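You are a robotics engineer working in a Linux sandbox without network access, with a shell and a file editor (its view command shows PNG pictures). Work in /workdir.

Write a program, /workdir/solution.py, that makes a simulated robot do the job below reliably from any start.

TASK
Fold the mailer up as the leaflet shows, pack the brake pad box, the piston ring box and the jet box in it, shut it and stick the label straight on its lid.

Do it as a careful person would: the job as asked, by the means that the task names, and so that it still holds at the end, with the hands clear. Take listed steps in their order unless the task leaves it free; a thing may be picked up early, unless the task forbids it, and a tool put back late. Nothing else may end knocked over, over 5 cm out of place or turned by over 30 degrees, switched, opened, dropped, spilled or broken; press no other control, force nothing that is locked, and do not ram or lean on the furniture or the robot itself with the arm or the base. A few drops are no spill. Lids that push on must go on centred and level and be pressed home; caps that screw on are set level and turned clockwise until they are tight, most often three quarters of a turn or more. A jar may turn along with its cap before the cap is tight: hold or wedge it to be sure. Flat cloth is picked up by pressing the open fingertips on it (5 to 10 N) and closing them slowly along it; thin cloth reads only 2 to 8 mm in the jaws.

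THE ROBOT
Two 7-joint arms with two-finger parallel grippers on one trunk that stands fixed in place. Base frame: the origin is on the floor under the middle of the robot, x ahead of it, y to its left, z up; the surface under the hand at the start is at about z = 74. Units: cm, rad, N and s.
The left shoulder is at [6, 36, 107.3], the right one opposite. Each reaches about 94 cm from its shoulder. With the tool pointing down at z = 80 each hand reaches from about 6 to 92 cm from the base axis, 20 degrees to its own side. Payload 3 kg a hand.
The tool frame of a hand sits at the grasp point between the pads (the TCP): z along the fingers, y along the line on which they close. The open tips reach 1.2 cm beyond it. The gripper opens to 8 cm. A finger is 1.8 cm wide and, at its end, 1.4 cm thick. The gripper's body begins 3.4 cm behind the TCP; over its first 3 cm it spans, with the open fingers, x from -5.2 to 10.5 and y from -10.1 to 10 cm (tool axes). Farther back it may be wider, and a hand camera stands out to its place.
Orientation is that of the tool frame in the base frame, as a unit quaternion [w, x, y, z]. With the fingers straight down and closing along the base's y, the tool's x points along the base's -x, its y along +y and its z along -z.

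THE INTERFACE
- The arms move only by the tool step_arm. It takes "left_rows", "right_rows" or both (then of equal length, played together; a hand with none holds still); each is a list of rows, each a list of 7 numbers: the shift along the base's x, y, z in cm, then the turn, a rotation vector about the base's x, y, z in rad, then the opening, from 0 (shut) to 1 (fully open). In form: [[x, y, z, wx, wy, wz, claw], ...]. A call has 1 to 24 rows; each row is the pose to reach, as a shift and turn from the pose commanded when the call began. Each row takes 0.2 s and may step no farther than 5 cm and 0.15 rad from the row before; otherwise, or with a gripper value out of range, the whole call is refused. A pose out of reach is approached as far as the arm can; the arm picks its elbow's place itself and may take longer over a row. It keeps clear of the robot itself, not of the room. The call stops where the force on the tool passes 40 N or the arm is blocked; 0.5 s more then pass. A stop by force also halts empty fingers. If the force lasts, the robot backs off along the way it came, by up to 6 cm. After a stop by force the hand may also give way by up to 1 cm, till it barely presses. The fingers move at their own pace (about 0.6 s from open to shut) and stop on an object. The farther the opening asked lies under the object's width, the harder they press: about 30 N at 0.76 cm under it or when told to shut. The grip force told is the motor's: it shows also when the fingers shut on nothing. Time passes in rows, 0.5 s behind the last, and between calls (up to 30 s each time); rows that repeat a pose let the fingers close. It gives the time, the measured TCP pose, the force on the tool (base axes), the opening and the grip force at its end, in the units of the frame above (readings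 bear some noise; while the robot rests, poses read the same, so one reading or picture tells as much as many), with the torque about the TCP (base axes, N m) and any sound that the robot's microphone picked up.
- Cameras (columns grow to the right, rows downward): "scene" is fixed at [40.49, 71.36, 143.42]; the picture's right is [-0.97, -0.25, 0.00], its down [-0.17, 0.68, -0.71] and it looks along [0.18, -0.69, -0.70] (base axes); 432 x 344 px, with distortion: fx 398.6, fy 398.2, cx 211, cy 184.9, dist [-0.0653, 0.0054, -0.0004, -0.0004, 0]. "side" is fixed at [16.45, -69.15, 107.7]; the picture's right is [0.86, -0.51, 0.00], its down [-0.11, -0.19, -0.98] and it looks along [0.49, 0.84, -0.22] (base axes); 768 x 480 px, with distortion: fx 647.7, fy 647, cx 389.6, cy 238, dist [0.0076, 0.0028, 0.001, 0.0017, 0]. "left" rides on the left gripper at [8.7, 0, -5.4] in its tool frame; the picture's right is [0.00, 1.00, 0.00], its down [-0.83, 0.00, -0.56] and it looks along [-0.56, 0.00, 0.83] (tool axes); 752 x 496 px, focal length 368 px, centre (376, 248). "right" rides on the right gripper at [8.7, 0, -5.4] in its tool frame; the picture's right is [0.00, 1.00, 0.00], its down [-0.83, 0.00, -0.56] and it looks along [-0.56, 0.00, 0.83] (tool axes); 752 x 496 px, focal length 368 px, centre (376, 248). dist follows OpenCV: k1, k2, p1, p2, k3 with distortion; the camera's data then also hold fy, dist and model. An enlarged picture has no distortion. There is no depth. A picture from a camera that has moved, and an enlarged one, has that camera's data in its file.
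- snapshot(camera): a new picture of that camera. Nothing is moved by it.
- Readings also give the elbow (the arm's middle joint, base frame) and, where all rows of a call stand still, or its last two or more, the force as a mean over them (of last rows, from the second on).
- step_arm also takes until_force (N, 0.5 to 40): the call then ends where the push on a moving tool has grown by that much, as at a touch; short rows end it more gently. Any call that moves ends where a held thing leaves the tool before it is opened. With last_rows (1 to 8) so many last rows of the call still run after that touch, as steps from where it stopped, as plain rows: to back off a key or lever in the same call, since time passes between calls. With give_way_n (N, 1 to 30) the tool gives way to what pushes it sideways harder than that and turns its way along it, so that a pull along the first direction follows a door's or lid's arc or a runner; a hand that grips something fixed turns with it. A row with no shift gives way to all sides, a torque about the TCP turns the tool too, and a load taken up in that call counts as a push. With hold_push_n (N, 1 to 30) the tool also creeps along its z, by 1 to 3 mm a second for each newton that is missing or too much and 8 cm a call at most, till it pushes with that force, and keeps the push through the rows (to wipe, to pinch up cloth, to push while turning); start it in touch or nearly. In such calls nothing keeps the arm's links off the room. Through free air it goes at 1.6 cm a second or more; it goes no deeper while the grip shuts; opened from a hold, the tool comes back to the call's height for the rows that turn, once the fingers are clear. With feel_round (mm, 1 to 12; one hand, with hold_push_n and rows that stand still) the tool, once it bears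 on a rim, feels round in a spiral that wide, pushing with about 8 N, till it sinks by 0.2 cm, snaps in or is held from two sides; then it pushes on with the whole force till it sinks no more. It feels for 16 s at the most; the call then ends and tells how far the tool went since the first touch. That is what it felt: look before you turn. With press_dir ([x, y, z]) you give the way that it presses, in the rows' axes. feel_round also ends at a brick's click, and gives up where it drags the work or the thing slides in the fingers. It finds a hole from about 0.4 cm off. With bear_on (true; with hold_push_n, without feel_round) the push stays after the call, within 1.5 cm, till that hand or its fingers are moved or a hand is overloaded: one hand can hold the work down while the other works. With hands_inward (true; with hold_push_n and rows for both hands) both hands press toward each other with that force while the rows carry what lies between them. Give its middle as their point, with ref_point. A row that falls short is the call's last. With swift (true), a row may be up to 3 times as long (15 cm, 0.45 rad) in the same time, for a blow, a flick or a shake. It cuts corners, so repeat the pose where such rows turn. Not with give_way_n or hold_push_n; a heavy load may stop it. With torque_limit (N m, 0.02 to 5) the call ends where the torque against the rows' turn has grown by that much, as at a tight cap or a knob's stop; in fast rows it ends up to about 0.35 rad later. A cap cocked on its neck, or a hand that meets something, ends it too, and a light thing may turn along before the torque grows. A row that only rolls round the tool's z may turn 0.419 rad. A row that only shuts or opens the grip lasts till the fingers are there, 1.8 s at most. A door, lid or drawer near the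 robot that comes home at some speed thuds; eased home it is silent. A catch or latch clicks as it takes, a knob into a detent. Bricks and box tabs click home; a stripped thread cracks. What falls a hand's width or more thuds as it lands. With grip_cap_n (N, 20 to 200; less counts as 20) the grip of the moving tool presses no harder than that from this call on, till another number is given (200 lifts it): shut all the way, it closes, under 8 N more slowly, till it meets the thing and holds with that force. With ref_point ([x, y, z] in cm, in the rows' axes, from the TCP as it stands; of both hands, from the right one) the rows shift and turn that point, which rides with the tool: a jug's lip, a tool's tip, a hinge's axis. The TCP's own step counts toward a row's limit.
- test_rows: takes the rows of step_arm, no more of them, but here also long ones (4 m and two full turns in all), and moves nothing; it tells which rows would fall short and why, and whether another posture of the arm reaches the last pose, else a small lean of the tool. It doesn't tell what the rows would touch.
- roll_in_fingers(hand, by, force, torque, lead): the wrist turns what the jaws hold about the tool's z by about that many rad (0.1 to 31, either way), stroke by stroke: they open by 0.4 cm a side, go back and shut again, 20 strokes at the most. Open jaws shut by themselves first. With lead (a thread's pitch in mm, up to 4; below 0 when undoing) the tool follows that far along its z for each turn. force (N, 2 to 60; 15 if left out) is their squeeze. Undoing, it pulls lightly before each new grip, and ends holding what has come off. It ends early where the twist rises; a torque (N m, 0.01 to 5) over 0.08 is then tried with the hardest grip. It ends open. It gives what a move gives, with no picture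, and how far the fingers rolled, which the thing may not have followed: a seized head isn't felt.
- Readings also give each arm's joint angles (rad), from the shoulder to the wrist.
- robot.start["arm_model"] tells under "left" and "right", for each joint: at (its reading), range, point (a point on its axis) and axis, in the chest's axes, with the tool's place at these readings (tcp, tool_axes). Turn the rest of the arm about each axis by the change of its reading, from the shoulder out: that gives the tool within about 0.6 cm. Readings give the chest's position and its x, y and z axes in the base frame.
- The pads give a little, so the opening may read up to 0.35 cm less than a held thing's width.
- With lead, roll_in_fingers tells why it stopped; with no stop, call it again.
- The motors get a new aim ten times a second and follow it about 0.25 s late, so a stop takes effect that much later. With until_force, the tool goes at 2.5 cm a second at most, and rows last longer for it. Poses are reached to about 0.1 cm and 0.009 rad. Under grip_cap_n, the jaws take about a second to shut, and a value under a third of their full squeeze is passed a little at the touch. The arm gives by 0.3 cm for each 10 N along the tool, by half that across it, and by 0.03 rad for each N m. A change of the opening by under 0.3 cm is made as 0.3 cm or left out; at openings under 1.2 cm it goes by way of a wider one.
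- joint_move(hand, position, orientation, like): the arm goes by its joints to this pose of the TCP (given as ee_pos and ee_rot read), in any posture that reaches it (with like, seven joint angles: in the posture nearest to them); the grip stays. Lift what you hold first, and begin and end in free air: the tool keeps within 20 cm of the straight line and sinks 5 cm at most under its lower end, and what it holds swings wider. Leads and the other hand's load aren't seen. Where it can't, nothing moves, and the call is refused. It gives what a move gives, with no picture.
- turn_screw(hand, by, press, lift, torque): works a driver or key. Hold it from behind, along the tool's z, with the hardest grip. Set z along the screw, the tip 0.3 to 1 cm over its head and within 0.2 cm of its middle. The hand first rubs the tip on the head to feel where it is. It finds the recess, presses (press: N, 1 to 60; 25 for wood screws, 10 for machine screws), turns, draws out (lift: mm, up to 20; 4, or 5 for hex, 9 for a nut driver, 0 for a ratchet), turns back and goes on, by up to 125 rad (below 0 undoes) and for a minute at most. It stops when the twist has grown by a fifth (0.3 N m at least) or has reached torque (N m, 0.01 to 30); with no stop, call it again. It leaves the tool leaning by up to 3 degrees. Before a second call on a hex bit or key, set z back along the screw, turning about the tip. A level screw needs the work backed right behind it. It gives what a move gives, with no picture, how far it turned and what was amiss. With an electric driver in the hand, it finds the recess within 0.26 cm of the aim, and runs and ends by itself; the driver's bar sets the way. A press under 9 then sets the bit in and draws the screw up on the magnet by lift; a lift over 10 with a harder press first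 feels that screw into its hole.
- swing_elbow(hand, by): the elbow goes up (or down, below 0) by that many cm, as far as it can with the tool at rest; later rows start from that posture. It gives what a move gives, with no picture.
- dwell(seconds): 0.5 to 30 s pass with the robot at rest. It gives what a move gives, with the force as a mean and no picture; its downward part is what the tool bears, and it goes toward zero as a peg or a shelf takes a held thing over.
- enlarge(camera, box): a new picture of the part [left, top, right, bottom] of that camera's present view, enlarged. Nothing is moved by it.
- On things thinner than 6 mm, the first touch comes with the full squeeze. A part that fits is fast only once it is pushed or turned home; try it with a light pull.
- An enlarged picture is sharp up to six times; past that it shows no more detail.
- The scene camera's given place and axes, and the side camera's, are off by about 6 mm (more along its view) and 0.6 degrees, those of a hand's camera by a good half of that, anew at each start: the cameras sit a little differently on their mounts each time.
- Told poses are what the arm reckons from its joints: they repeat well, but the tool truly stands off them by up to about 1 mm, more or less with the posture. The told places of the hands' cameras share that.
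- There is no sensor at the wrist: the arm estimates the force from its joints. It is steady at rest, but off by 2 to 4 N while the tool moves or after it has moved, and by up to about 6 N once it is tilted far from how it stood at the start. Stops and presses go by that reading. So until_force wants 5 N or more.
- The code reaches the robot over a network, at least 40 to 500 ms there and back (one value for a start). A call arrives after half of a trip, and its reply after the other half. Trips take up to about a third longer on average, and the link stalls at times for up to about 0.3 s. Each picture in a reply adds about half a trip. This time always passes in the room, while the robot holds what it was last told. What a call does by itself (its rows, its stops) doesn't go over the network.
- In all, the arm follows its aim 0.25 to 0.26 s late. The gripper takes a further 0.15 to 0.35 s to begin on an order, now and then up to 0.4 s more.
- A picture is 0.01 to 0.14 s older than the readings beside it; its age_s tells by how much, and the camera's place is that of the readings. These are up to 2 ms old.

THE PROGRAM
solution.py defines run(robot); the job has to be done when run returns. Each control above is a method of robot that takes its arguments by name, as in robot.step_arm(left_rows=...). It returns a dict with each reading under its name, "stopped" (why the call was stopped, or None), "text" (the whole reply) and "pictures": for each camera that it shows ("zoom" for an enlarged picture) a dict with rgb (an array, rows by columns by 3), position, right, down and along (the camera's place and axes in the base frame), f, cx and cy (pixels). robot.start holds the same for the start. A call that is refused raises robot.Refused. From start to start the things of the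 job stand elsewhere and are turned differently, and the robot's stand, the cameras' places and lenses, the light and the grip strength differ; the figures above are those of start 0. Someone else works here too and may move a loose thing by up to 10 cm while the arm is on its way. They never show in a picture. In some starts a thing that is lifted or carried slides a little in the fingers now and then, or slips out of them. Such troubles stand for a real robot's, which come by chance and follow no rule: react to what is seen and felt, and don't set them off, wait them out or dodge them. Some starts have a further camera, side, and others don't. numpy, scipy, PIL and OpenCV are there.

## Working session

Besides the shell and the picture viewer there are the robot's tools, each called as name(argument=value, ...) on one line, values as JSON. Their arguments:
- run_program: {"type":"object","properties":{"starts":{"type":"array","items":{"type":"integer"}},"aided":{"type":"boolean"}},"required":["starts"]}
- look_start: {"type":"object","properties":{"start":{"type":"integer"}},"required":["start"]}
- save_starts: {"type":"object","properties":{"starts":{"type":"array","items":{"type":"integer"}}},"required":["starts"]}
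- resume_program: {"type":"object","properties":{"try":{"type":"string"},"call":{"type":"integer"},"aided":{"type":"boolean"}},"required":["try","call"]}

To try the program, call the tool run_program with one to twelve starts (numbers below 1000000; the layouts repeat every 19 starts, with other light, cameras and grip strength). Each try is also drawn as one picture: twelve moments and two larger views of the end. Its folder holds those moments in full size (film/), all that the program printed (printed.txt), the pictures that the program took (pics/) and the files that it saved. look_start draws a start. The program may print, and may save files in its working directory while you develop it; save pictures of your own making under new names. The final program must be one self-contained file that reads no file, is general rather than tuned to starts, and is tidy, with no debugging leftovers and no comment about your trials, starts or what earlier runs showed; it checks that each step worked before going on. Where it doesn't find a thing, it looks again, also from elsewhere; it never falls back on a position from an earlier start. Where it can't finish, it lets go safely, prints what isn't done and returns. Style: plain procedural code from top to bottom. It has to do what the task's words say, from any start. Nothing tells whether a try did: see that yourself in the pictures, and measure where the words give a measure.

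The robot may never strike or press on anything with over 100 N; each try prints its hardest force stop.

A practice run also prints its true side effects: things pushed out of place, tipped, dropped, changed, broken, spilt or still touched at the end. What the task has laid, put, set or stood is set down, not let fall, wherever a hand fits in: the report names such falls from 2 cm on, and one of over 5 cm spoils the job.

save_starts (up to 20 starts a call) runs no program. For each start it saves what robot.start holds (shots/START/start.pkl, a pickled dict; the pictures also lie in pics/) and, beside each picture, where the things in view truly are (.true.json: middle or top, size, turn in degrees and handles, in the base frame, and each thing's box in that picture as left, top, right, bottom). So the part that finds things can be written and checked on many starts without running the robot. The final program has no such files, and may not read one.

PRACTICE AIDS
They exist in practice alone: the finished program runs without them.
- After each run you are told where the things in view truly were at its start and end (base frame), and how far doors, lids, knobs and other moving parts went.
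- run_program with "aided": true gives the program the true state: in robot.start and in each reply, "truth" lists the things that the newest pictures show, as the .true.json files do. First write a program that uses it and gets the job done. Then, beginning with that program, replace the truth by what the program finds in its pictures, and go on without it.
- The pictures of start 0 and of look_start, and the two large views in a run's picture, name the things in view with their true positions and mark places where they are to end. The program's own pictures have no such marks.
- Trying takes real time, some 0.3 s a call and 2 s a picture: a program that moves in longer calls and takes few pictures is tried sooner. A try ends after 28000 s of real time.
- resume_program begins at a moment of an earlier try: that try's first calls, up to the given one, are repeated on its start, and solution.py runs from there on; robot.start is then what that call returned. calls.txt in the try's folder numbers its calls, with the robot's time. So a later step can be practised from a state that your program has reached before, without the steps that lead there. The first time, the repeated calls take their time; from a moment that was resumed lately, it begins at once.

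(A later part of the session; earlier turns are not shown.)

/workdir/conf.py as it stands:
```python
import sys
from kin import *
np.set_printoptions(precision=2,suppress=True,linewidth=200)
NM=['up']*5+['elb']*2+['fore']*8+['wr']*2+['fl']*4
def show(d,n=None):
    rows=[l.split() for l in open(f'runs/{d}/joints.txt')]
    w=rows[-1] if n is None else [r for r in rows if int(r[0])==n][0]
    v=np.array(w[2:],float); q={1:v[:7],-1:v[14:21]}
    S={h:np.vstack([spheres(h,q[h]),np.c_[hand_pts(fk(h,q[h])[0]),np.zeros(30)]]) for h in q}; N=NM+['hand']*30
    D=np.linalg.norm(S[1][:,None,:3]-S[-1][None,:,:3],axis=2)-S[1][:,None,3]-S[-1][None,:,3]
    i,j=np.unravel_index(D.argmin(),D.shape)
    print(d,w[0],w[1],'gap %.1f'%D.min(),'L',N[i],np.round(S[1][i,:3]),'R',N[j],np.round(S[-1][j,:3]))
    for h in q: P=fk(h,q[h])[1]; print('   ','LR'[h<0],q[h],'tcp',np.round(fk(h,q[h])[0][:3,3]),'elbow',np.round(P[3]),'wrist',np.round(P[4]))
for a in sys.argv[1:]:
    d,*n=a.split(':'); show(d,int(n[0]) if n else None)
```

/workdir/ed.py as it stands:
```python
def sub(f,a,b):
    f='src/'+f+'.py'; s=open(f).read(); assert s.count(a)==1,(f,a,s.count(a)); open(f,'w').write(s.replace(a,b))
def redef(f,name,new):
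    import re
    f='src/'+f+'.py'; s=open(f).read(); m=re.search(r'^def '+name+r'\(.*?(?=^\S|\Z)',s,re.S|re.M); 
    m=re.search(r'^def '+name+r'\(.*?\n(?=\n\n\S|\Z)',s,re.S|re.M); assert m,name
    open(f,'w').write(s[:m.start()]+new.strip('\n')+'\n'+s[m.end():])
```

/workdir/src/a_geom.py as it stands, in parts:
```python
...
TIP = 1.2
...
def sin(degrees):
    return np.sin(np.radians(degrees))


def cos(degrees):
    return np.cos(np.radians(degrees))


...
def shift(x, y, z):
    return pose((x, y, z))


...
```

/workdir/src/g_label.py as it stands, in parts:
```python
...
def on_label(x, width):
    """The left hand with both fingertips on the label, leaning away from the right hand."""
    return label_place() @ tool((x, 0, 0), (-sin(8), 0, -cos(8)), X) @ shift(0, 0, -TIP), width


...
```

View /workdir/runs/065_start3/m1.jpg

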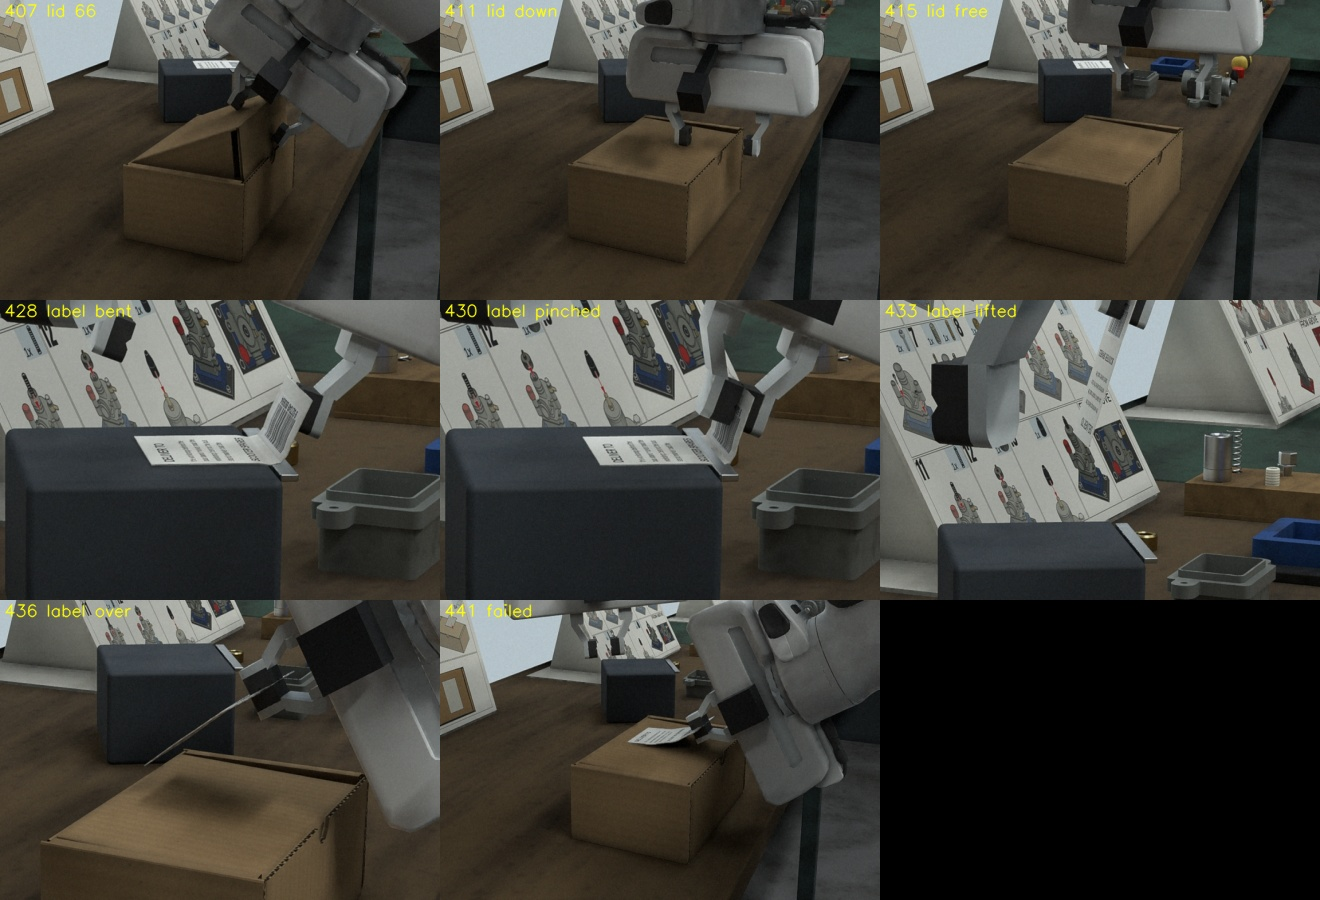

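```bash
cd /workdir; python3 - <<'E'
from ed import *
sub('g_label',"(-sin(8), 0, -cos(8)), X) @ shift(0, 0, -TIP), width","(-sin(8), 0, -cos(8)), X + 0.2 * Y) @ shift(0, 0, -TIP), width")
E
python3 build.py "lay_label.." 065_start3 take_label "{'cam':'scene','loud':True}"
```

```text
resume 065_start3 call 433
```

resume_program(try="065_start3", call=433)

```text
start 3: the program ran to its end; ended at 960 s after 64 calls; force stops 0; side effects: none; picture: runs/066_start3/film.png
truly, at the start (base frame, cm): mailer middle [48.6, -11.9, 74.1], turned -72.0 degrees; brake pad box middle [54.6, 18.9, 74.9], turned -107.0 degrees; mailer inside top [49.0, -11.7, 74.3], turned -72.0 degrees; piston ring box middle [74.1, 15.2, 74.8], turned 80.0 degrees; jet box middle [64.2, 17.4, 74.8], turned 9.0 degrees; label middle [60.6, -40.9, 81.5], turned -61.0 degrees; mailer right outer wall middle [52.8, -24.6, 74.1], turned to 0.0 degrees (shut 90.0, open 0.0); mailer right wall top middle [54.1, -28.3, 74.2], turned to -0.0 degrees (shut 90.0, open 0.0); mailer right front ear middle [43.4, -26.5, 74.1], turned to -0.0 degrees (shut 90.0, open 0.0); mailer right inner wall middle [55.3, -31.9, 74.1], turned to -0.0 degrees (shut 90.0, open 0.0); mailer left inner wall middle [42.0, 8.2, 74.1], turned to 0.0 degrees (shut 90.0, open 0.0); mailer right back ear middle [61.6, -20.5, 74.2], turned to 0.0 degrees (shut 90.0, open 0.0); mailer left wall top middle [43.2, 4.5, 74.1], turned to 0.0 degrees (shut 90.0, open 0.0); label feeder middle [64.2, -38.9, 77.7], turned -61.0 degrees; mailer front wall middle [39.4, -14.9, 74.1], turned to 0.0 degrees (shut 90.0, open 0.0); mailer left back ear middle [53.8, 2.8, 74.2], turned to 0.0 degrees (shut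 90.0, open 0.0)
truly, at the end (base frame, cm): mailer middle [46.4, -2.3, 74.1], turned -92.0 degrees; mailer inside top [46.8, -2.4, 74.3], turned -92.0 degrees; label middle [46.4, -4.3, 81.2], turned -92.0 degrees; mailer right wall top middle [46.2, -11.9, 81.3], turned to 88.7 degrees (shut 90.0, open 0.0); mailer left wall top middle [46.7, 7.2, 81.3], turned to 88.7 degrees (shut 90.0, open 0.0); mailer right outer wall middle [46.2, -12.2, 77.7], turned to 89.6 degrees (shut 90.0, open 0.0); mailer left outer wall middle [46.7, 7.5, 77.7], turned to 89.6 degrees (shut 90.0, open 0.0); mailer left front ear middle [43.3, 7.2, 77.6], turned to 90.0 degrees (shut 90.0, open 0.0); mailer right inner wall middle [46.2, -11.5, 77.8], turned to 90.7 degrees (shut 90.0, open 0.0); mailer left inner wall middle [46.7, 6.8, 77.8], turned to 90.7 degrees (shut 90.0, open 0.0); mailer right lid wing middle [46.3, -10.4, 78.4], turned to 103.0 degrees (shut 90.0, open 0.0); mailer left lid wing middle [46.8, 5.8, 78.4], turned to 102.6 degrees (shut 90.0, open 0.0); mailer right back ear middle [49.5, -11.9, 77.5], turned to 89.6 degrees (shut 90.0, open 0.0); label feeder middle [64.2, -38.9, 77.7], turned -61.0 degrees; mailer lid middle [46.5, -2.3, 81.0], turned to 91.5 degrees (shut 90.0, open 0.0); mailer front wall middle [40.2, -2.2, 77.7], turned to 89.4 degrees (shut 90.0, open 0.0)
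truly, parts that move: mailer right outer wall turns from 90 (shut) to 0 (open) degrees: 0 at the start, 0 to 89.6 on the way, 89.6 at the end; mailer right wall top turns from 90 (shut) to 0 (open) degrees: -0 at the start, -0 to 89.4 on the way, 88.7 at the end; mailer right front ear turns from 90 (shut) to 0 (open) degrees: -0 at the start, -0 to -0 on the way, -0 at the end; mailer right inner wall turns from 90 (shut) to 0 (open) degrees: -0 at the start, -0 to 90.7 on the way, 90.7 at the end; mailer left inner wall turns from 90 (shut) to 0 (open) degrees: 0 at the start, 0 to 90.7 on the way, 90.7 at the end; mailer right back ear turns from 90 (shut) to 0 (open) degrees: 0 at the start, 0 to 89.6 on the way, 89.6 at the end; mailer left wall top turns from 90 (shut) to 0 (open) degrees: 0 at the start, 0 to 89.1 on the way, 88.7 at the end; mailer front wall turns from 90 (shut) to 0 (open) degrees: 0 at the start, 0 to 90.1 on the way, 89.4 at the end
[437] label over:  | L[0 2 1] 8.00 R[-2  1  2] 0.03
[443] label pinned:  | L[-4  2 10] 1.47 R[-2  1  1] 0.03
[456] pressed:  | L[-6  1 10] 0.00 R[ 0  0 -1] 8.00
[463] pressed:  | L[-4  3 11] 2.78 R[ 0  0 -1] 8.00
[470] pressed:  | L[-3  0 10] 0.00 R[ 0  1 -1] 8.00
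[477] pressed:  | L[-3  3  9] 2.75 R[0 0 0] 8.00
[484] pressed:  | L[-2  2 10] 0.00 R[ 0  0 -1] 8.00
[491] pressed:  | L[-4  2 10] 2.75 R[ 1 -1 -1] 8.00
[496] label on lid:  | L[1 4 1] 7.97 R[ 0 -1  0] 8.00 xy=[ 0. -2.] yaw=-0.35 share=1.0
DONE 497
```

```bash
cd /workdir; python3 build.py ".." "{'cam':'scene','boxes':True}"
```

```text
(no output)
```

run_program(starts=[9,10,12,16,8,15], aided=true)

```text
start 9: the program ran to its end; ended at 551 s after 241 calls; force stops 1, the hardest at 40 N; side effects: parcel front is still touched; parcel left inner is still touched; picture: runs/067_start9/film.png
truly, at the start (base frame, cm): mailer middle [36.4, 14.7, 74.1], turned -100.0 degrees; brake pad box middle [54.9, 31.3, 74.9], turned -80.0 degrees; mailer inside top [36.8, 14.7, 74.3], turned -100.0 degrees; piston ring box middle [70.5, 35.0, 74.8], turned 149.0 degrees; jet box middle [69.9, 25.4, 74.8], turned 162.0 degrees; label middle [53.0, -18.5, 81.5], turned -111.0 degrees; label feeder middle [56.7, -20.0, 77.7], turned -111.0 degrees; mailer left inner wall middle [40.1, 35.5, 74.1], turned to 0.0 degrees (shut 90.0, open 0.0); mailer leaflet middle [82.4, 7.5, 88.5], turned -91.0 degrees; mailer left wall top middle [39.4, 31.8, 74.1], turned to 0.0 degrees (shut 90.0, open 0.0); mailer right lid wing middle [53.4, 0.2, 74.1], turned to 0.0 degrees (shut 90.0, open 0.0); mailer left outer wall middle [38.8, 27.9, 74.1], turned to 0.0 degrees (shut 90.0, open 0.0); mailer left back ear middle [48.0, 25.1, 74.1], turned to 0.0 degrees (shut 90.0, open 0.0); mailer tuck flap middle [64.4, 9.8, 74.1], turned to -0.0 degrees (shut 90.0, open 0.0); mailer right back ear middle [43.7, 1.0, 74.1], turned to 0.0 degrees (shut 90.0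, open 0.0); mailer left front ear middle [29.1, 28.5, 74.1], turned to -0.0 degrees (shut 90.0, open 0.0)
truly, at the end (base frame, cm): mailer middle [32.7, 14.7, 74.2], turned -87.0 degrees; brake pad box middle [54.9, 31.3, 74.9], turned -80.0 degrees; mailer inside top [33.1, 14.7, 74.3], turned -87.0 degrees; piston ring box middle [70.5, 35.0, 74.8], turned 149.0 degrees; jet box middle [69.9, 25.4, 74.8], turned 162.0 degrees; label middle [53.0, -18.5, 81.5], turned -111.0 degrees; mailer right front ear middle [29.9, 5.0, 77.6], turned to 89.8 degrees (shut 90.0, open 0.0); mailer left inner wall middle [31.9, 28.7, 84.5], turned to 6.2 degrees (shut 90.0, open 0.0); mailer right inner wall middle [33.3, 5.5, 77.8], turned to 90.3 degrees (shut 90.0, open 0.0); mailer right wall top middle [33.3, 5.1, 81.3], turned to 89.1 degrees (shut 90.0, open 0.0); mailer right outer wall middle [33.3, 4.8, 77.7], turned to 89.6 degrees (shut 90.0, open 0.0); mailer left lid wing middle [38.8, 26.4, 87.3], turned to -0.9 degrees (shut 90.0, open 0.0); mailer front wall middle [26.6, 14.3, 77.7], turned to 90.1 degrees (shut 90.0, open 0.0); mailer left wall top middle [31.9, 27.8, 80.8], turned to 7.0 degrees (shut 90.0, open 0.0); mailer right back ear middle [36.8, 5.4, 77.7], turned to 89.6 degrees (shut 90.0, open 0.0); mailer left outer wall middle [32.0, 26.1, 77.3], turned to 63.2 degrees (shut 90.0, open 0.0)
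truly, parts that move: mailer left inner wall turns from 90 (shut) to 0 (open) degrees: 0 at the start, 0 to 6.3 on the way, 6.2 at the end; mailer left wall top turns from 90 (shut) to 0 (open) degrees: 0 at the start, -0.3 to 7.1 on the way, 7 at the end; mailer right lid wing turns from 90 (shut) to 0 (open) degrees: 0 at the start, 0 to 0.3 on the way, 0.3 at the end; mailer left outer wall turns from 90 (shut) to 0 (open) degrees: 0 at the start, -1.6 to 63.2 on the way, 63.2 at the end; mailer left back ear turns from 90 (shut) to 0 (open) degrees: 0 at the start, 0 to 172 on the way, 103.5 at the end; mailer tuck flap turns from 90 (shut) to 0 (open) degrees: -0 at the start, -0 to 1.1 on the way, 0.8 at the end; mailer right back ear turns from 90 (shut) to 0 (open) degrees: 0 at the start, 0 to 172 on the way, 89.6 at the end; mailer left front ear turns from 90 (shut) to 0 (open) degrees: -0 at the start, -42.6 to 172 on the way, 100.3 at the end
FAILED in raise_side_wall(LEFT) a hand could not go its way [1040, 563]

start 10: the program ran to its end; ended at 1110 s after 495 calls; force stops 0; side effects: none; picture: runs/067_start10/film.png
truly, at the start (base frame, cm): mailer middle [43.2, -5.6, 74.1], turned -82.0 degrees; brake pad box middle [59.4, 22.4, 74.9], turned 0.0 degrees; mailer inside top [43.6, -5.5, 74.3], turned -82.0 degrees; piston ring box middle [75.8, 19.4, 74.8], turned -114.0 degrees; jet box middle [67.3, 15.3, 74.8], turned -96.0 degrees; label middle [58.5, -30.2, 81.5], turned -100.0 degrees; label feeder middle [62.5, -30.9, 77.7], turned -100.0 degrees; mailer left lid wing middle [60.8, 8.3, 74.1], turned to 0.0 degrees (shut 90.0, open 0.0); mailer right back ear middle [54.3, -16.4, 74.1], turned to 0.0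 degrees (shut 90.0, open 0.0); mailer right lid wing middle [63.8, -14.2, 74.1], turned to 0.0 degrees (shut 90.0, open 0.0); mailer left back ear middle [51.0, 7.9, 74.1], turned to 0.0 degrees (shut 90.0, open 0.0); mailer right wall top middle [45.5, -22.7, 74.1], turned to 0.0 degrees (shut 90.0, open 0.0); mailer right outer wall middle [45.0, -18.8, 74.1], turned to 0.0 degrees (shut 90.0, open 0.0); mailer right inner wall middle [46.1, -26.5, 74.1], turned to 0.0 degrees (shut 90.0, open 0.0); mailer back wall middle [52.8, -4.2, 74.1], turned to -0.0 degrees (shut 90.0, open 0.0); mailer lid middle [62.3, -2.9, 74.1], turned to -0.0 degrees (shut 90.0, open 0.0)
truly, at the end (base frame, cm): mailer middle [46.1, -0.7, 74.1], turned -92.0 degrees; brake pad box middle [46.1, 3.6, 75.2], turned 85.0 degrees; mailer inside top [46.5, -0.7, 74.3], turned -92.0 degrees; piston ring box middle [48.7, -3.8, 75.1], turned -94.0 degrees; jet box middle [43.7, -3.2, 75.1], turned 176.0 degrees; label middle [46.0, -2.7, 81.2], turned -93.0 degrees; mailer right wall top middle [45.7, -10.2, 81.3], turned to 87.9 degrees (shut 90.0, open 0.0); mailer left wall top middle [46.5, 8.8, 81.3], turned to 88.5 degrees (shut 90.0, open 0.0); mailer right outer wall middle [45.7, -10.5, 77.7], turned to 89.6 degrees (shut 90.0, open 0.0); mailer left outer wall middle [46.5, 9.1, 77.7], turned to 89.6 degrees (shut 90.0, open 0.0); mailer right front ear middle [42.3, -10.1, 77.6], turned to 89.7 degrees (shut 90.0, open 0.0); mailer right inner wall middle [45.7, -9.8, 77.8], turned to 91.5 degrees (shut 90.0, open 0.0); mailer left front ear middle [43.1, 8.9, 77.6], turned to 90.0 degrees (shut 90.0, open 0.0); mailer left inner wall middle [46.5, 8.4, 77.8], turned to 91.0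 degrees (shut 90.0, open 0.0); mailer right lid wing middle [45.9, -8.8, 78.4], turned to 103.1 degrees (shut 90.0, open 0.0); mailer left lid wing middle [46.6, 7.4, 78.4], turned to 102.8 degrees (shut 90.0, open 0.0)
truly, parts that move: mailer left lid wing turns from 90 (shut) to 0 (open) degrees: 0 at the start, -6.5 to 172 on the way, 102.8 at the end; mailer right back ear turns from 90 (shut) to 0 (open) degrees: 0 at the start, 0 to 172 on the way, 89.6 at the end; mailer right lid wing turns from 90 (shut) to 0 (open) degrees: 0 at the start, -4.8 to 172 on the way, 103.1 at the end; mailer left back ear turns from 90 (shut) to 0 (open) degrees: 0 at the start, 0 to 172 on the way, 90 at the end; mailer right wall top turns from 90 (shut) to 0 (open) degrees: 0 at the start, -0.3 to 98.4 on the way, 87.9 at the end; mailer right outer wall turns from 90 (shut) to 0 (open) degrees: 0 at the start, -0.8 to 90.5 on the way, 89.6 at the end; mailer right inner wall turns from 90 (shut) to 0 (open) degrees: 0 at the start, 0 to 106.9 on the way, 91.5 at the end; mailer back wall turns from 90 (shut) to 0 (open) degrees: -0 at the start, -0 to 133.3 on the way, 90.7 at the end
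DONE 495

start 12: the program ran to its end; ended at 71 s after 51 calls; force stops 1, the hardest at 50 N; side effects: parcel is still touched; parcel front is still touched; parcel right side is still touched; parcel right roll is still touched; picture: runs/067_start12/film.png
truly, at the start (base frame, cm): mailer middle [48.9, -6.3, 74.1], turned -84.0 degrees; brake pad box middle [52.3, 29.1, 74.9], turned 95.0 degrees; mailer inside top [49.3, -6.2, 74.3], turned -84.0 degrees; piston ring box middle [69.8, 26.4, 74.8], turned 37.0 degrees; jet box middle [60.2, 16.7, 74.8], turned -85.0 degrees; label middle [60.5, -26.0, 81.5], turned -115.0 degrees; mailer right outer wall middle [50.3, -19.6, 74.1], turned to 0.0 degrees (shut 90.0, open 0.0); mailer right wall top middle [50.7, -23.5, 74.1], turned to 0.0 degrees (shut 90.0, open 0.0); mailer right back ear middle [59.7, -17.4, 74.1], turned to 0.0 degrees (shut 90.0, open 0.0); mailer left inner wall middle [46.6, 14.7, 74.2], turned to -0.0 degrees (shut 90.0, open 0.0); mailer left lid wing middle [66.8, 7.1, 74.2], turned to 0.0 degrees (shut 90.0, open 0.0); mailer left back ear middle [57.1, 7.0, 74.1], turned to 0.0 degrees (shut 90.0, open 0.0); label feeder middle [64.2, -27.7, 77.7], turned -115.0 degrees; mailer right front ear middle [40.7, -19.5, 74.1], turned to -0.0 degrees (shut 90.0, open 0.0); mailer right inner wall middle [51.2, -27.3, 74.1], turned to 0.0 degrees (shut 90.0, open 0.0); mailer back wall middle [58.5, -5.2, 74.1], turned to -0.0 degrees (shut 90.0, open 0.0)
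truly, at the end (base frame, cm): mailer middle [42.5, -6.3, 74.2], turned -87.0 degrees; brake pad box middle [52.3, 29.1, 74.9], turned 95.0 degrees; mailer inside top [42.9, -6.3, 74.3], turned -87.0 degrees; piston ring box middle [69.8, 26.4, 74.8], turned 37.0 degrees; jet box middle [60.2, 16.7, 74.8], turned -85.0 degrees; label middle [60.5, -26.0, 81.5], turned -115.0 degrees; mailer right outer wall middle [43.2, -19.7, 74.1], turned to -0.0 degrees (shut 90.0, open 0.0); mailer right wall top middle [43.5, -23.5, 74.1], turned to 0.2 degrees (shut 90.0, open 0.0); mailer left front ear middle [34.0, 5.5, 77.1], turned to 0.0 degrees (shut 90.0, open 0.0); mailer front wall middle [34.6, -6.7, 77.2], turned to 60.7 degrees (shut 90.0, open 0.0); mailer right back ear middle [52.7, -18.0, 74.2], turned to 0.7 degrees (shut 90.0, open 0.0); mailer right front ear middle [35.4, -19.0, 77.1], turned to 0.0 degrees (shut 90.0, open 0.0); mailer right inner wall middle [43.7, -27.4, 74.2], turned to -0.0 degrees (shut 90.0, open 0.0); mailer left outer wall middle [41.7, 7.1, 74.2], turned to 0.0 degrees (shut 90.0, open 0.0); mailer back wall middle [52.2, -5.7, 74.2], turned to 0.0 degrees (shut 90.0, open 0.0); mailer left wall top middle [41.5, 11.0, 74.2], turned to 0.0 degrees (shut 90.0, open 0.0)
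truly, parts that move: mailer right outer wall turns from 90 (shut) to 0 (open) degrees: 0 at the start, 0 to 0.2 on the way, -0 at the end; mailer right wall top turns from 90 (shut) to 0 (open) degrees: 0 at the start, 0 to 0.2 on the way, 0.2 at the end; mailer right back ear turns from 90 (shut) to 0 (open) degrees: 0 at the start, 0 to 0.7 on the way, 0.7 at the end; mailer left inner wall turns from 90 (shut) to 0 (open) degrees: -0 at the start, -0 to -0 on the way, -0 at the end; mailer left lid wing turns from 90 (shut) to 0 (open) degrees: 0 at the start, 0 to 0 on the way, 0 at the end; mailer left back ear turns from 90 (shut) to 0 (open) degrees: 0 at the start, 0 to 0 on the way, 0 at the end; mailer right front ear turns from 90 (shut) to 0 (open) degrees: -0 at the start, -0 to -0 on the way, 0 at the end; mailer right inner wall turns from 90 (shut) to 0 (open) degrees: 0 at the start, 0 to 0 on the way, -0 at the end
FAILED in take_front_wall the fingers missed the front wall [803, 703]

start 16: the program ran to its end; ended at 1091 s after 458 calls; force stops 1, the hardest at 40 N; side effects: none; picture: runs/067_start16/film.png
truly, at the start (base frame, cm): mailer middle [40.5, -6.9, 74.1], turned -99.0 degrees; brake pad box middle [57.3, 16.9, 74.9], turned 71.0 degrees; mailer inside top [40.9, -7.0, 74.3], turned -99.0 degrees; piston ring box middle [68.6, 14.4, 74.8], turned 147.0 degrees; jet box middle [60.0, 8.4, 74.8], turned -85.0 degrees; label middle [56.4, -37.9, 81.5], turned -70.0 degrees; mailer right back ear middle [48.1, -20.5, 74.1], turned to 0.0 degrees (shut 90.0, open 0.0); label feeder middle [60.2, -36.5, 77.7], turned -70.0 degrees; mailer right inner wall middle [37.3, -27.8, 74.1], turned to 0.0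 degrees (shut 90.0, open 0.0); mailer right wall top middle [37.9, -24.0, 74.1], turned to 0.0 degrees (shut 90.0, open 0.0); mailer right outer wall middle [38.5, -20.2, 74.1], turned to 0.0 degrees (shut 90.0, open 0.0); mailer right lid wing middle [57.8, -21.1, 74.1], turned to 0.0 degrees (shut 90.0, open 0.0); mailer back wall middle [50.1, -8.4, 74.1], turned to -0.0 degrees (shut 90.0, open 0.0); mailer right front ear middle [29.2, -17.6, 74.1], turned to -0.0 degrees (shut 90.0, open 0.0); mailer lid middle [59.5, -9.8, 74.1], turned to -0.0 degrees (shut 90.0, open 0.0); mailer left inner wall middle [43.7, 13.9, 74.1], turned to 0.0 degrees (shut 90.0, open 0.0)
truly, at the end (base frame, cm): mailer middle [45.7, -2.0, 74.1], turned -92.0 degrees; brake pad box middle [45.7, 2.1, 75.2], turned 86.0 degrees; mailer inside top [46.1, -2.0, 74.3], turned -92.0 degrees; piston ring box middle [48.2, -5.3, 75.1], turned 177.0 degrees; jet box middle [43.1, -5.0, 75.1], turned -4.0 degrees; label middle [45.4, -3.9, 81.2], turned -93.0 degrees; mailer lid middle [45.7, -2.0, 81.0], turned to 91.5 degrees (shut 90.0, open 0.0); mailer right wall top middle [45.3, -11.5, 81.3], turned to 88.3 degrees (shut 90.0, open 0.0); mailer front wall middle [39.5, -1.7, 77.7], turned to 89.4 degrees (shut 90.0, open 0.0); mailer tuck flap middle [39.8, -1.7, 77.6], turned to 88.1 degrees (shut 90.0, open 0.0); mailer left wall top middle [46.1, 7.5, 81.3], turned to 88.7 degrees (shut 90.0, open 0.0); mailer right lid wing middle [45.5, -10.1, 78.4], turned to 103.1 degrees (shut 90.0, open 0.0); mailer right front ear middle [41.9, -11.3, 77.6], turned to 89.9 degrees (shut 90.0, open 0.0); mailer right inner wall middle [45.3, -11.1, 77.8], turned to 91.2 degrees (shut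 90.0, open 0.0); mailer right outer wall middle [45.3, -11.8, 77.7], turned to 89.6 degrees (shut 90.0, open 0.0); mailer left back ear middle [49.4, 7.4, 77.5], turned to 90.0 degrees (shut 90.0, open 0.0)
truly, parts that move: mailer right back ear turns from 90 (shut) to 0 (open) degrees: 0 at the start, 0 to 172 on the way, 89.6 at the end; mailer right inner wall turns from 90 (shut) to 0 (open) degrees: 0 at the start, 0 to 109.9 on the way, 91.2 at the end; mailer right wall top turns from 90 (shut) to 0 (open) degrees: 0 at the start, -0.3 to 99.1 on the way, 88.3 at the end; mailer right outer wall turns from 90 (shut) to 0 (open) degrees: 0 at the start, -0.5 to 90.5 on the way, 89.6 at the end; mailer right lid wing turns from 90 (shut) to 0 (open) degrees: 0 at the start, -4.9 to 172 on the way, 103.1 at the end; mailer back wall turns from 90 (shut) to 0 (open) degrees: -0 at the start, -0 to 133.5 on the way, 90.7 at the end; mailer right front ear turns from 90 (shut) to 0 (open) degrees: -0 at the start, -45.9 to 172 on the way, 89.9 at the end; mailer lid turns from 90 (shut) to 0 (open) degrees: -0 at the start, -7 to 91.5 on the way, 91.5 at the end
FAILED in lay_label a hand could not go its way [1482, 563]

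start 8: the program ran to its end; ended at 650 s after 308 calls; force stops 0; side effects: parcel pads was dropped, not set down; brake pad box was let fall 27 cm into its place; picture: runs/067_start8/film.png
truly, at the start (base frame, cm): mailer middle [45.6, -2.4, 74.1], turned -100.0 degrees; brake pad box middle [70.9, 18.4, 74.9], turned -85.0 degrees; mailer inside top [45.9, -2.5, 74.3], turned -100.0 degrees; piston ring box middle [78.8, 4.8, 74.8], turned 106.0 degrees; jet box middle [85.3, 19.2, 74.8], turned -116.0 degrees; label middle [68.5, -32.7, 81.5], turned -121.0 degrees; mailer right back ear middle [52.9, -16.1, 74.1], turned to 0.0 degrees (shut 90.0, open 0.0); mailer left inner wall middle [49.2, 18.4, 74.1], turned to 0.0 degrees (shut 90.0, open 0.0); mailer right outer wall middle [43.3, -15.6, 74.1], turned to 0.0 degrees (shut 90.0, open 0.0); mailer right wall top middle [42.6, -19.4, 74.1], turned to 0.0 degrees (shut 90.0, open 0.0); mailer right inner wall middle [41.9, -23.2, 74.1], turned to 0.0 degrees (shut 90.0, open 0.0); mailer left wall top middle [48.5, 14.6, 74.1], turned to 0.0 degrees (shut 90.0, open 0.0); mailer right lid wing middle [62.6, -16.9, 74.1], turned to 0.0 degrees (shut 90.0, open 0.0); mailer back wall middle [55.1, -4.0, 74.1], turned to -0.0 degrees (shut 90.0, open 0.0); mailer left outer wall middle [47.9, 10.8, 74.1], turned to 0.0 degrees (shut 90.0, open 0.0); mailer right front ear middle [34.0, -12.8, 74.1], turned to -0.0 degrees (shut 90.0, open 0.0)
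truly, at the end (base frame, cm): mailer middle [42.6, -2.6, 74.1], turned -89.0 degrees; brake pad box middle [43.9, -1.7, 75.2], turned -96.0 degrees; mailer inside top [43.0, -2.6, 74.3], turned -89.0 degrees; piston ring box middle [45.3, -6.2, 76.2], turned 90.0 degrees; jet box middle [85.3, 19.2, 74.8], turned -116.0 degrees; label middle [68.5, -32.7, 81.5], turned -121.0 degrees; mailer right lid wing middle [49.2, -13.8, 87.3], turned to -0.8 degrees (shut 90.0, open 0.0); mailer right wall top middle [42.8, -12.1, 81.3], turned to 89.2 degrees (shut 90.0, open 0.0); mailer right outer wall middle [42.8, -12.4, 77.7], turned to 89.6 degrees (shut 90.0, open 0.0); mailer right front ear middle [39.4, -12.2, 77.6], turned to 89.9 degrees (shut 90.0, open 0.0); mailer right inner wall middle [42.8, -11.7, 77.8], turned to 90.2 degrees (shut 90.0, open 0.0); mailer right back ear middle [46.2, -12.0, 77.6], turned to 89.8 degrees (shut 90.0, open 0.0); mailer tuck flap middle [49.1, -2.5, 96.4], turned to 0.0 degrees (shut 90.0, open 0.0); door lever middle [102.1, 41.2, 102.1], turned to -0.0 degrees (shut 0.0, open 40.0); mailer lid middle [48.9, -2.5, 87.2], turned to -0.7 degrees (shut 90.0, open 0.0); washed carburettor body middle [45.6, -55.5, 78.1], turned -90.0 degrees
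truly, parts that move: mailer right back ear turns from 90 (shut) to 0 (open) degrees: 0 at the start, 0 to 172 on the way, 89.8 at the end; mailer left inner wall turns from 90 (shut) to 0 (open) degrees: 0 at the start, 0 to 109.4 on the way, 89.5 at the end; mailer right outer wall turns from 90 (shut) to 0 (open) degrees: 0 at the start, -0.5 to 90.9 on the way, 89.6 at the end; mailer right wall top turns from 90 (shut) to 0 (open) degrees: 0 at the start, -0.3 to 97.9 on the way, 89.2 at the end; mailer right inner wall turns from 90 (shut) to 0 (open) degrees: 0 at the start, 0 to 109.2 on the way, 90.2 at the end; mailer left wall top turns from 90 (shut) to 0 (open) degrees: 0 at the start, -0.3 to 99.2 on the way, 89.9 at the end; mailer right lid wing turns from 90 (shut) to 0 (open) degrees: 0 at the start, -4.8 to 0.1 on the way, -0.8 at the end; mailer back wall turns from 90 (shut) to 0 (open) degrees: -0 at the start, -0 to 133.6 on the way, 89.5 at the end
FAILED in pack a hand could not go its way [1292, 1244, 563]

start 15: the program ran to its end; ended at 74 s after 54 calls; force stops 0; side effects: parcel front is still touched; parcel flap is still touched; picture: runs/067_start15/film.png
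truly, at the start (base frame, cm): mailer middle [43.2, 6.8, 74.1], turned -109.0 degrees; brake pad box middle [60.4, 23.3, 74.9], turned -96.0 degrees; mailer inside top [43.6, 6.7, 74.3], turned -109.0 degrees; piston ring box middle [70.8, 23.2, 74.8], turned -87.0 degrees; jet box middle [82.4, 29.2, 74.8], turned 73.0 degrees; label middle [60.0, -25.7, 81.5], turned -76.0 degrees; label feeder middle [63.9, -24.7, 77.7], turned -76.0 degrees; mailer right lid wing middle [57.8, -10.2, 74.1], turned to 0.0 degrees (shut 90.0, open 0.0); mailer right back ear middle [48.3, -7.9, 74.1], turned to 0.0 degrees (shut 90.0, open 0.0); mailer left inner wall middle [50.0, 26.8, 74.1], turned to 0.0 degrees (shut 90.0, open 0.0); mailer right wall top middle [37.7, -9.6, 74.1], turned to 0.0 degrees (shut 90.0, open 0.0); mailer right inner wall middle [36.4, -13.2, 74.1], turned to 0.0 degrees (shut 90.0, open 0.0); mailer right outer wall middle [38.9, -5.9, 74.1], turned to 0.0 degrees (shut 90.0, open 0.0); mailer left wall top middle [48.7, 23.2, 74.1], turned to 0.0 degrees (shut 90.0, open 0.0); mailer lid middle [61.4, 0.6, 74.1], turned to -0.0 degrees (shut 90.0, open 0.0); mailer back wall middle [52.4, 3.7, 74.1], turned to -0.0 degrees (shut 90.0, open 0.0)
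truly, at the end (base frame, cm): mailer middle [47.0, 5.3, 80.0], turned -109.0 degrees; brake pad box middle [60.4, 23.3, 74.9], turned -96.0 degrees; mailer inside top [47.0, 5.3, 79.6], turned -109.0 degrees; piston ring box middle [70.8, 23.2, 74.8], turned -87.0 degrees; jet box middle [82.4, 29.2, 74.8], turned 73.0 degrees; label middle [60.0, -25.7, 81.5], turned -76.0 degrees; mailer right front ear middle [45.4, -7.1, 89.3], turned to -0.0 degrees (shut 90.0, open 0.0); mailer tuck flap middle [66.3, -1.2, 74.1], turned to -0.0 degrees (shut 90.0, open 0.0); mailer front wall middle [49.3, 4.5, 89.4], turned to -8.9 degrees (shut 90.0, open 0.0); mailer left lid wing middle [61.3, 12.5, 74.2], turned to 1.2 degrees (shut 90.0, open 0.0); mailer lid middle [57.6, 1.7, 74.1], turned to 0.3 degrees (shut 90.0, open 0.0); mailer right outer wall middle [42.8, -7.4, 80.0], turned to 0.3 degrees (shut 90.0, open 0.0); mailer right wall top middle [41.5, -11.1, 80.0], turned to -0.0 degrees (shut 90.0, open 0.0); mailer right back ear middle [44.6, -6.8, 74.2], turned to 0.1 degrees (shut 90.0, open 0.0); mailer right inner wall middle [40.3, -14.7, 80.0], turned to -0.0 degrees (shut 90.0, open 0.0); mailer back wall middle [48.6, 4.8, 74.2], turned to 107.6 degrees (shut 90.0, open 0.0)
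truly, parts that move: mailer right lid wing turns from 90 (shut) to 0 (open) degrees: 0 at the start, 0 to 0 on the way, 0 at the end; mailer right back ear turns from 90 (shut) to 0 (open) degrees: 0 at the start, 0 to 0.1 on the way, 0.1 at the end; mailer left inner wall turns from 90 (shut) to 0 (open) degrees: 0 at the start, 0 to 0 on the way, -0 at the end; mailer right wall top turns from 90 (shut) to 0 (open) degrees: 0 at the start, 0 to 0 on the way, -0 at the end; mailer right inner wall turns from 90 (shut) to 0 (open) degrees: 0 at the start, 0 to 0 on the way, -0 at the end; mailer right outer wall turns from 90 (shut) to 0 (open) degrees: 0 at the start, 0 to 0.3 on the way, 0.3 at the end; mailer left wall top turns from 90 (shut) to 0 (open) degrees: 0 at the start, 0 to 0.1 on the way, 0.1 at the end; mailer lid turns from 90 (shut) to 0 (open) degrees: -0 at the start, -0 to 2.8 on the way, 0.3 at the end
FAILED in crease_back_wall a hand could not go its way [830, 563]
```

```bash
cd /workdir; for s in 9 12 16 8 15; do echo == $s; grep -v "blank:\|survey\|\] label:\|opened\|pressed:" runs/067_start$s/log.txt | cut -c1-220 | tail -$([ $s = 8 ] && echo 14 || echo 7); done; python3 conf.py 067_start16 067_start15 067_start9 067_start8
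```

```text
== 9
[222] off: B=89 Lbe=172 Lfe=100 Lw=-7 Ri=90 Rt=89 M=[0.1 0.  0.1 0.6 0. ]  | L[-1  0  0] 0.46 R[0 0 0] 3.51 clicks=2
[228] pinch the front wall: B=89 F=89 Lbe=172 Lfe=100 Lw=-7 Ri=90 Rt=89 M=[0.  0.  0.1 0.6 0. ]  | L[-1 -1  0] 0.46 R[1 1 1] 0.27
[231] released: B=88 Lfe=100 Ri=90 Rt=89 M=[-0.1  0.   0.1  0.6  0. ]  | L[0 0 0] 5.50 R[-1 -1  0] 0.27
[235] side: B=88 Lfe=100 Ri=90 Rt=89 M=[ 0.  -0.   0.1  0.4  0. ]  | L[ 0  0 -1] 8.00 R[ 0 -1  0] 0.27 share=1.0
  #240  left hand out of reach, approached as far as the arm can: row 19 (row 19: joint 4 at its end (1 is at the shoulder); short by 0.8 cm and 0.0 rad) stops so far: 1, the hardest at 40 N
FAILED in raise_side_wall(LEFT) a hand could not go its way [1040, 563]
[241] failed: Li=6 Lo=63 Lt=7 Ri=90 Rt=89 M=[ 0.  -0.   0.1 -0.6  0. ]  | L[-1  1  0] 8.00 R[-1 -3  0] 0.27
== 12
  #48 stopped in row 1 (left hand): the force on the tool passed its limit a stops so far: 1, the hardest at 50 N 
[50] pinch the front wall: F=61 M=[ 0.4 -0.   0.2 -0.5  0. ]  | L[ 0  0 -4] 1.27 R[-5 -3 27] 7.99
FAILED in take_front_wall the fingers missed the front wall [803, 703]
[51] failed: F=61 M=[ 0.4 -0.   0.2 -0.5  0. ]  | L[ 0  0 -4] 1.27 R[-5 -3 27] 7.99
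== 16
[439] label pinched: Li=91 Lw=103 Lt=89 M=[-0.  -0.   0.1  0.5  0. ] b[-0.04, 4.0, 1.2] p[2.62, -3.31, 1.1] j[-2.39, -3.19, 1.1] | L[ 0 -1  0] 7.96 R[-2  0  2] 0.04
[442] label lifted: Li=91 Lw=103 Lt=89 M=[-0.  -0.   0.1  0.5  0. ] b[-0.04, 4.0, 1.2] p[2.62, -3.31, 1.1] j[-2.39, -3.19, 1.1] | L[ 0 -1  0] 7.96 R[0 0 0] 0.04
[445] label over: B=91 F=89 Lt=89 lid=92 Ri=91 Rw=103 Rt=88 flap=88 M=[-0.  -0.   0.1  0.5  0. ] b[-0.04, 4.0, 1.2] p[2.62, -3.31, 1.1] j[-2.39, -3.19, 1.1] | L[ 0 -2  1] 7.96 R[-3  1  1] 0.04
[451] label pinned: B=91 F=89 lid=92 Ri=91 Rw=103 Rt=88 flap=88 M=[-0.  -0.   0.1  0.5  0. ] b[-0.04, 4.0, 1.2] p[2.62, -3.31, 1.1] j[-2.39, -3.19, 1.1] | L[-1  0 11] 1.52 R[-2 -3  0] 0.04
  #457  right hand out of reach, approached as far as the arm can: row 7 (row 7: the arm would meet the other arm; short by 0.3 cm and 0.052 rad) stops so far: 1, the hardest at 40 N
FAILED in lay_label a hand could not go its way [1482, 563]
[458] failed: F=89 Lt=89 lid=92 Ri=91 Rw=103 Rt=88 flap=88 M=[-0.  -0.   0.1  0.5  0. ] b[-0.14, 4.1, 1.2] p[2.61, -3.21, 1.1] j[-2.49, -3.09, 1.1] | L[ 1 -1  1] 1.56 R[-2  0  0] 2.00
== 8
  #247  heard: click, click
[248] inward o90.3 t80.2 i100.1 tab y0.64 z0.15 | F[-1 -1  7] w1.28 z3.20 clicks 2
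[251] pressed 2.76 o89.6 t90.0 i89.5 tab y0.75 z0.05 | F[-1 -1  2] w1.80 z2.78 clicks 2
[255] off: Li=90 Lt=90 Ri=90 Rt=89 M=[-0.  -0.   0.2  0.4  0. ]  | L[ 0 -1 -1] 3.48 R[ 0 -1 -1] 0.28 clicks=2
[261] chosen: Ri=90 Rt=89 M=[-0.  -0.   0.1  0.4  0. ]  | L[-1 -1 -1] 7.96 R[0 0 0] 8.00 room=1.2 leaf=2970
[267] hover: Ri=90 Rt=89 M=[-0.  -0.   0.1  0.4  0. ]  | L[-1 -1  0] 7.96 R[ 0 -1  1] 8.00 xy=[70.8 18.3] yaw=4.8 misfit=0.03
  #273 stopped in row 10 (left hand): the held thing left the tool; the comma heard: thud 
[281] chosen: Ri=90 Rt=89 M=[-0.   0.1  0.1 -0.   0. ] b[1.32, 0.88, 1.2] | L[0 1 1] 8.00 R[ 0 -1 -1] 8.00 room=1.18 leaf=2970
[287] hover: B=90 Ri=90 Rt=89 M=[-0.   0.1  0.1 -0.   0. ] b[1.32, 0.88, 1.2] | L[0 0 1] 8.00 R[-1 -1  0] 8.00 xy=[78.6  4.7] yaw=15.63 misfit=0.03
[298] lowered: B=90 Li=90 Lt=90 Ri=90 Rt=89 M=[0.  0.1 0.1 0.1 0. ] b[1.32, 0.88, 1.2] p[2.55, -2.84, 3.3] | L[-2  0  2] 5.12 R[-1  0  1] 8.00
[306] chosen: Ri=90 Rt=89 M=[-0.   0.1  0.1 -0.1  0. ] b[1.32, 0.88, 1.2] p[2.64, -3.65, 2.2] | L[-1 -1  0] 8.00 R[ 0 -1 -1] 8.00 room=-0.45 leaf=2970
  #307  left hand out of reach, approached as far as the arm can: row 9 (row 9: the arm is stretched; short by 3.2 cm and 0.105 rad)
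FAILED in pack a hand could not go its way [1292, 1244, 563]
[308] failed: Ri=90 Rt=89 M=[-0.   0.1  0.1 -0.1  0. ] b[1.32, 0.88, 1.2] p[2.64, -3.65, 2.2] | L[-1 -1 -1] 8.00 R[ 0 -1  0] 8.00
== 15
[43] pinch the front wall: F=67 M=[ 0.4 -0.1 -0.   0.6  0. ]  | L[-4  1 27] 7.99 R[2 4 0] 0.31
  #53  right hand out of reach, approached as far as the arm can: row 14 (row 14: the arm would meet the other arm; short by 1.9 cm and 0.017 rad)
FAILED in crease_back_wall a hand could not go its way [830, 563]
[54] failed: B=108 F=-9 M=[  8.5  -0.2   5.9  -0.4 108. ]  | L[ 0  0 12] 0.00 R[-1 -1  9] 0.29
067_start16 457 go gap 8.7 L fore [ 40.  20. 123.] R fore [ 27.   6. 111.]
    L [ 0.24  0.17  0.22  2.15 -0.05  0.82 -1.92] tcp [56. 12. 96.] elbow [ 19.  31. 137.] wrist [ 49.  16. 117.]
    R [-1.43 -0.33  2.49  2.2   2.38 -0.55 -2.92] tcp [40. -4. 95.] elbow [  9. -19. 135.] wrist [ 27.   6. 111.]
067_start15 53 go gap 5.3 L fore [ 56.  12. 103.] R fl [ 48.  -4. 102.]
    L [ 0.4   1.    0.09  1.32 -0.06  1.02  0.71] tcp [68.  5. 76.] elbow [ 34.  23. 118.] wrist [64.  7. 98.]
    R [ 0.02  0.22  0.63  2.31  0.16  0.6  -0.73] tcp [48. -2. 92.] elbow [ 19. -31. 137.] wrist [ 41. -11. 111.]
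067_start9 240 go gap 8.5 L hand [29. 22. 98.] R wr [ 27.   7. 101.]
    L [-1.16 -0.91  1.26  3.03  1.59  1.63 -1.09] tcp [32. 27. 89.] elbow [  4.  11. 129.] wrist [ 27.  36. 109.]
    R [ 1.36  0.38 -0.21  2.44  0.22  0.35 -0.67] tcp [27.  7. 80.] elbow [ 12. -18. 134.] wrist [ 22.   0. 100.]
067_start8 307 go gap 43.1 L fore [ 53.  26. 120.] R wr [ 41. -30. 119.]
    L [ 0.31  1.09 -0.38  0.44  0.34  1.64  1.15] tcp [ 83.  20. 105.] elbow [ 37.  29. 115.] wrist [ 74.  21. 126.]
    R [ 0.53 -0.48 -0.38  2.78 -0.24  0.83 -1.24] tcp [ 41. -30.  98.] elbow [  1. -43. 139.] wrist [ 33. -33. 119.]
```

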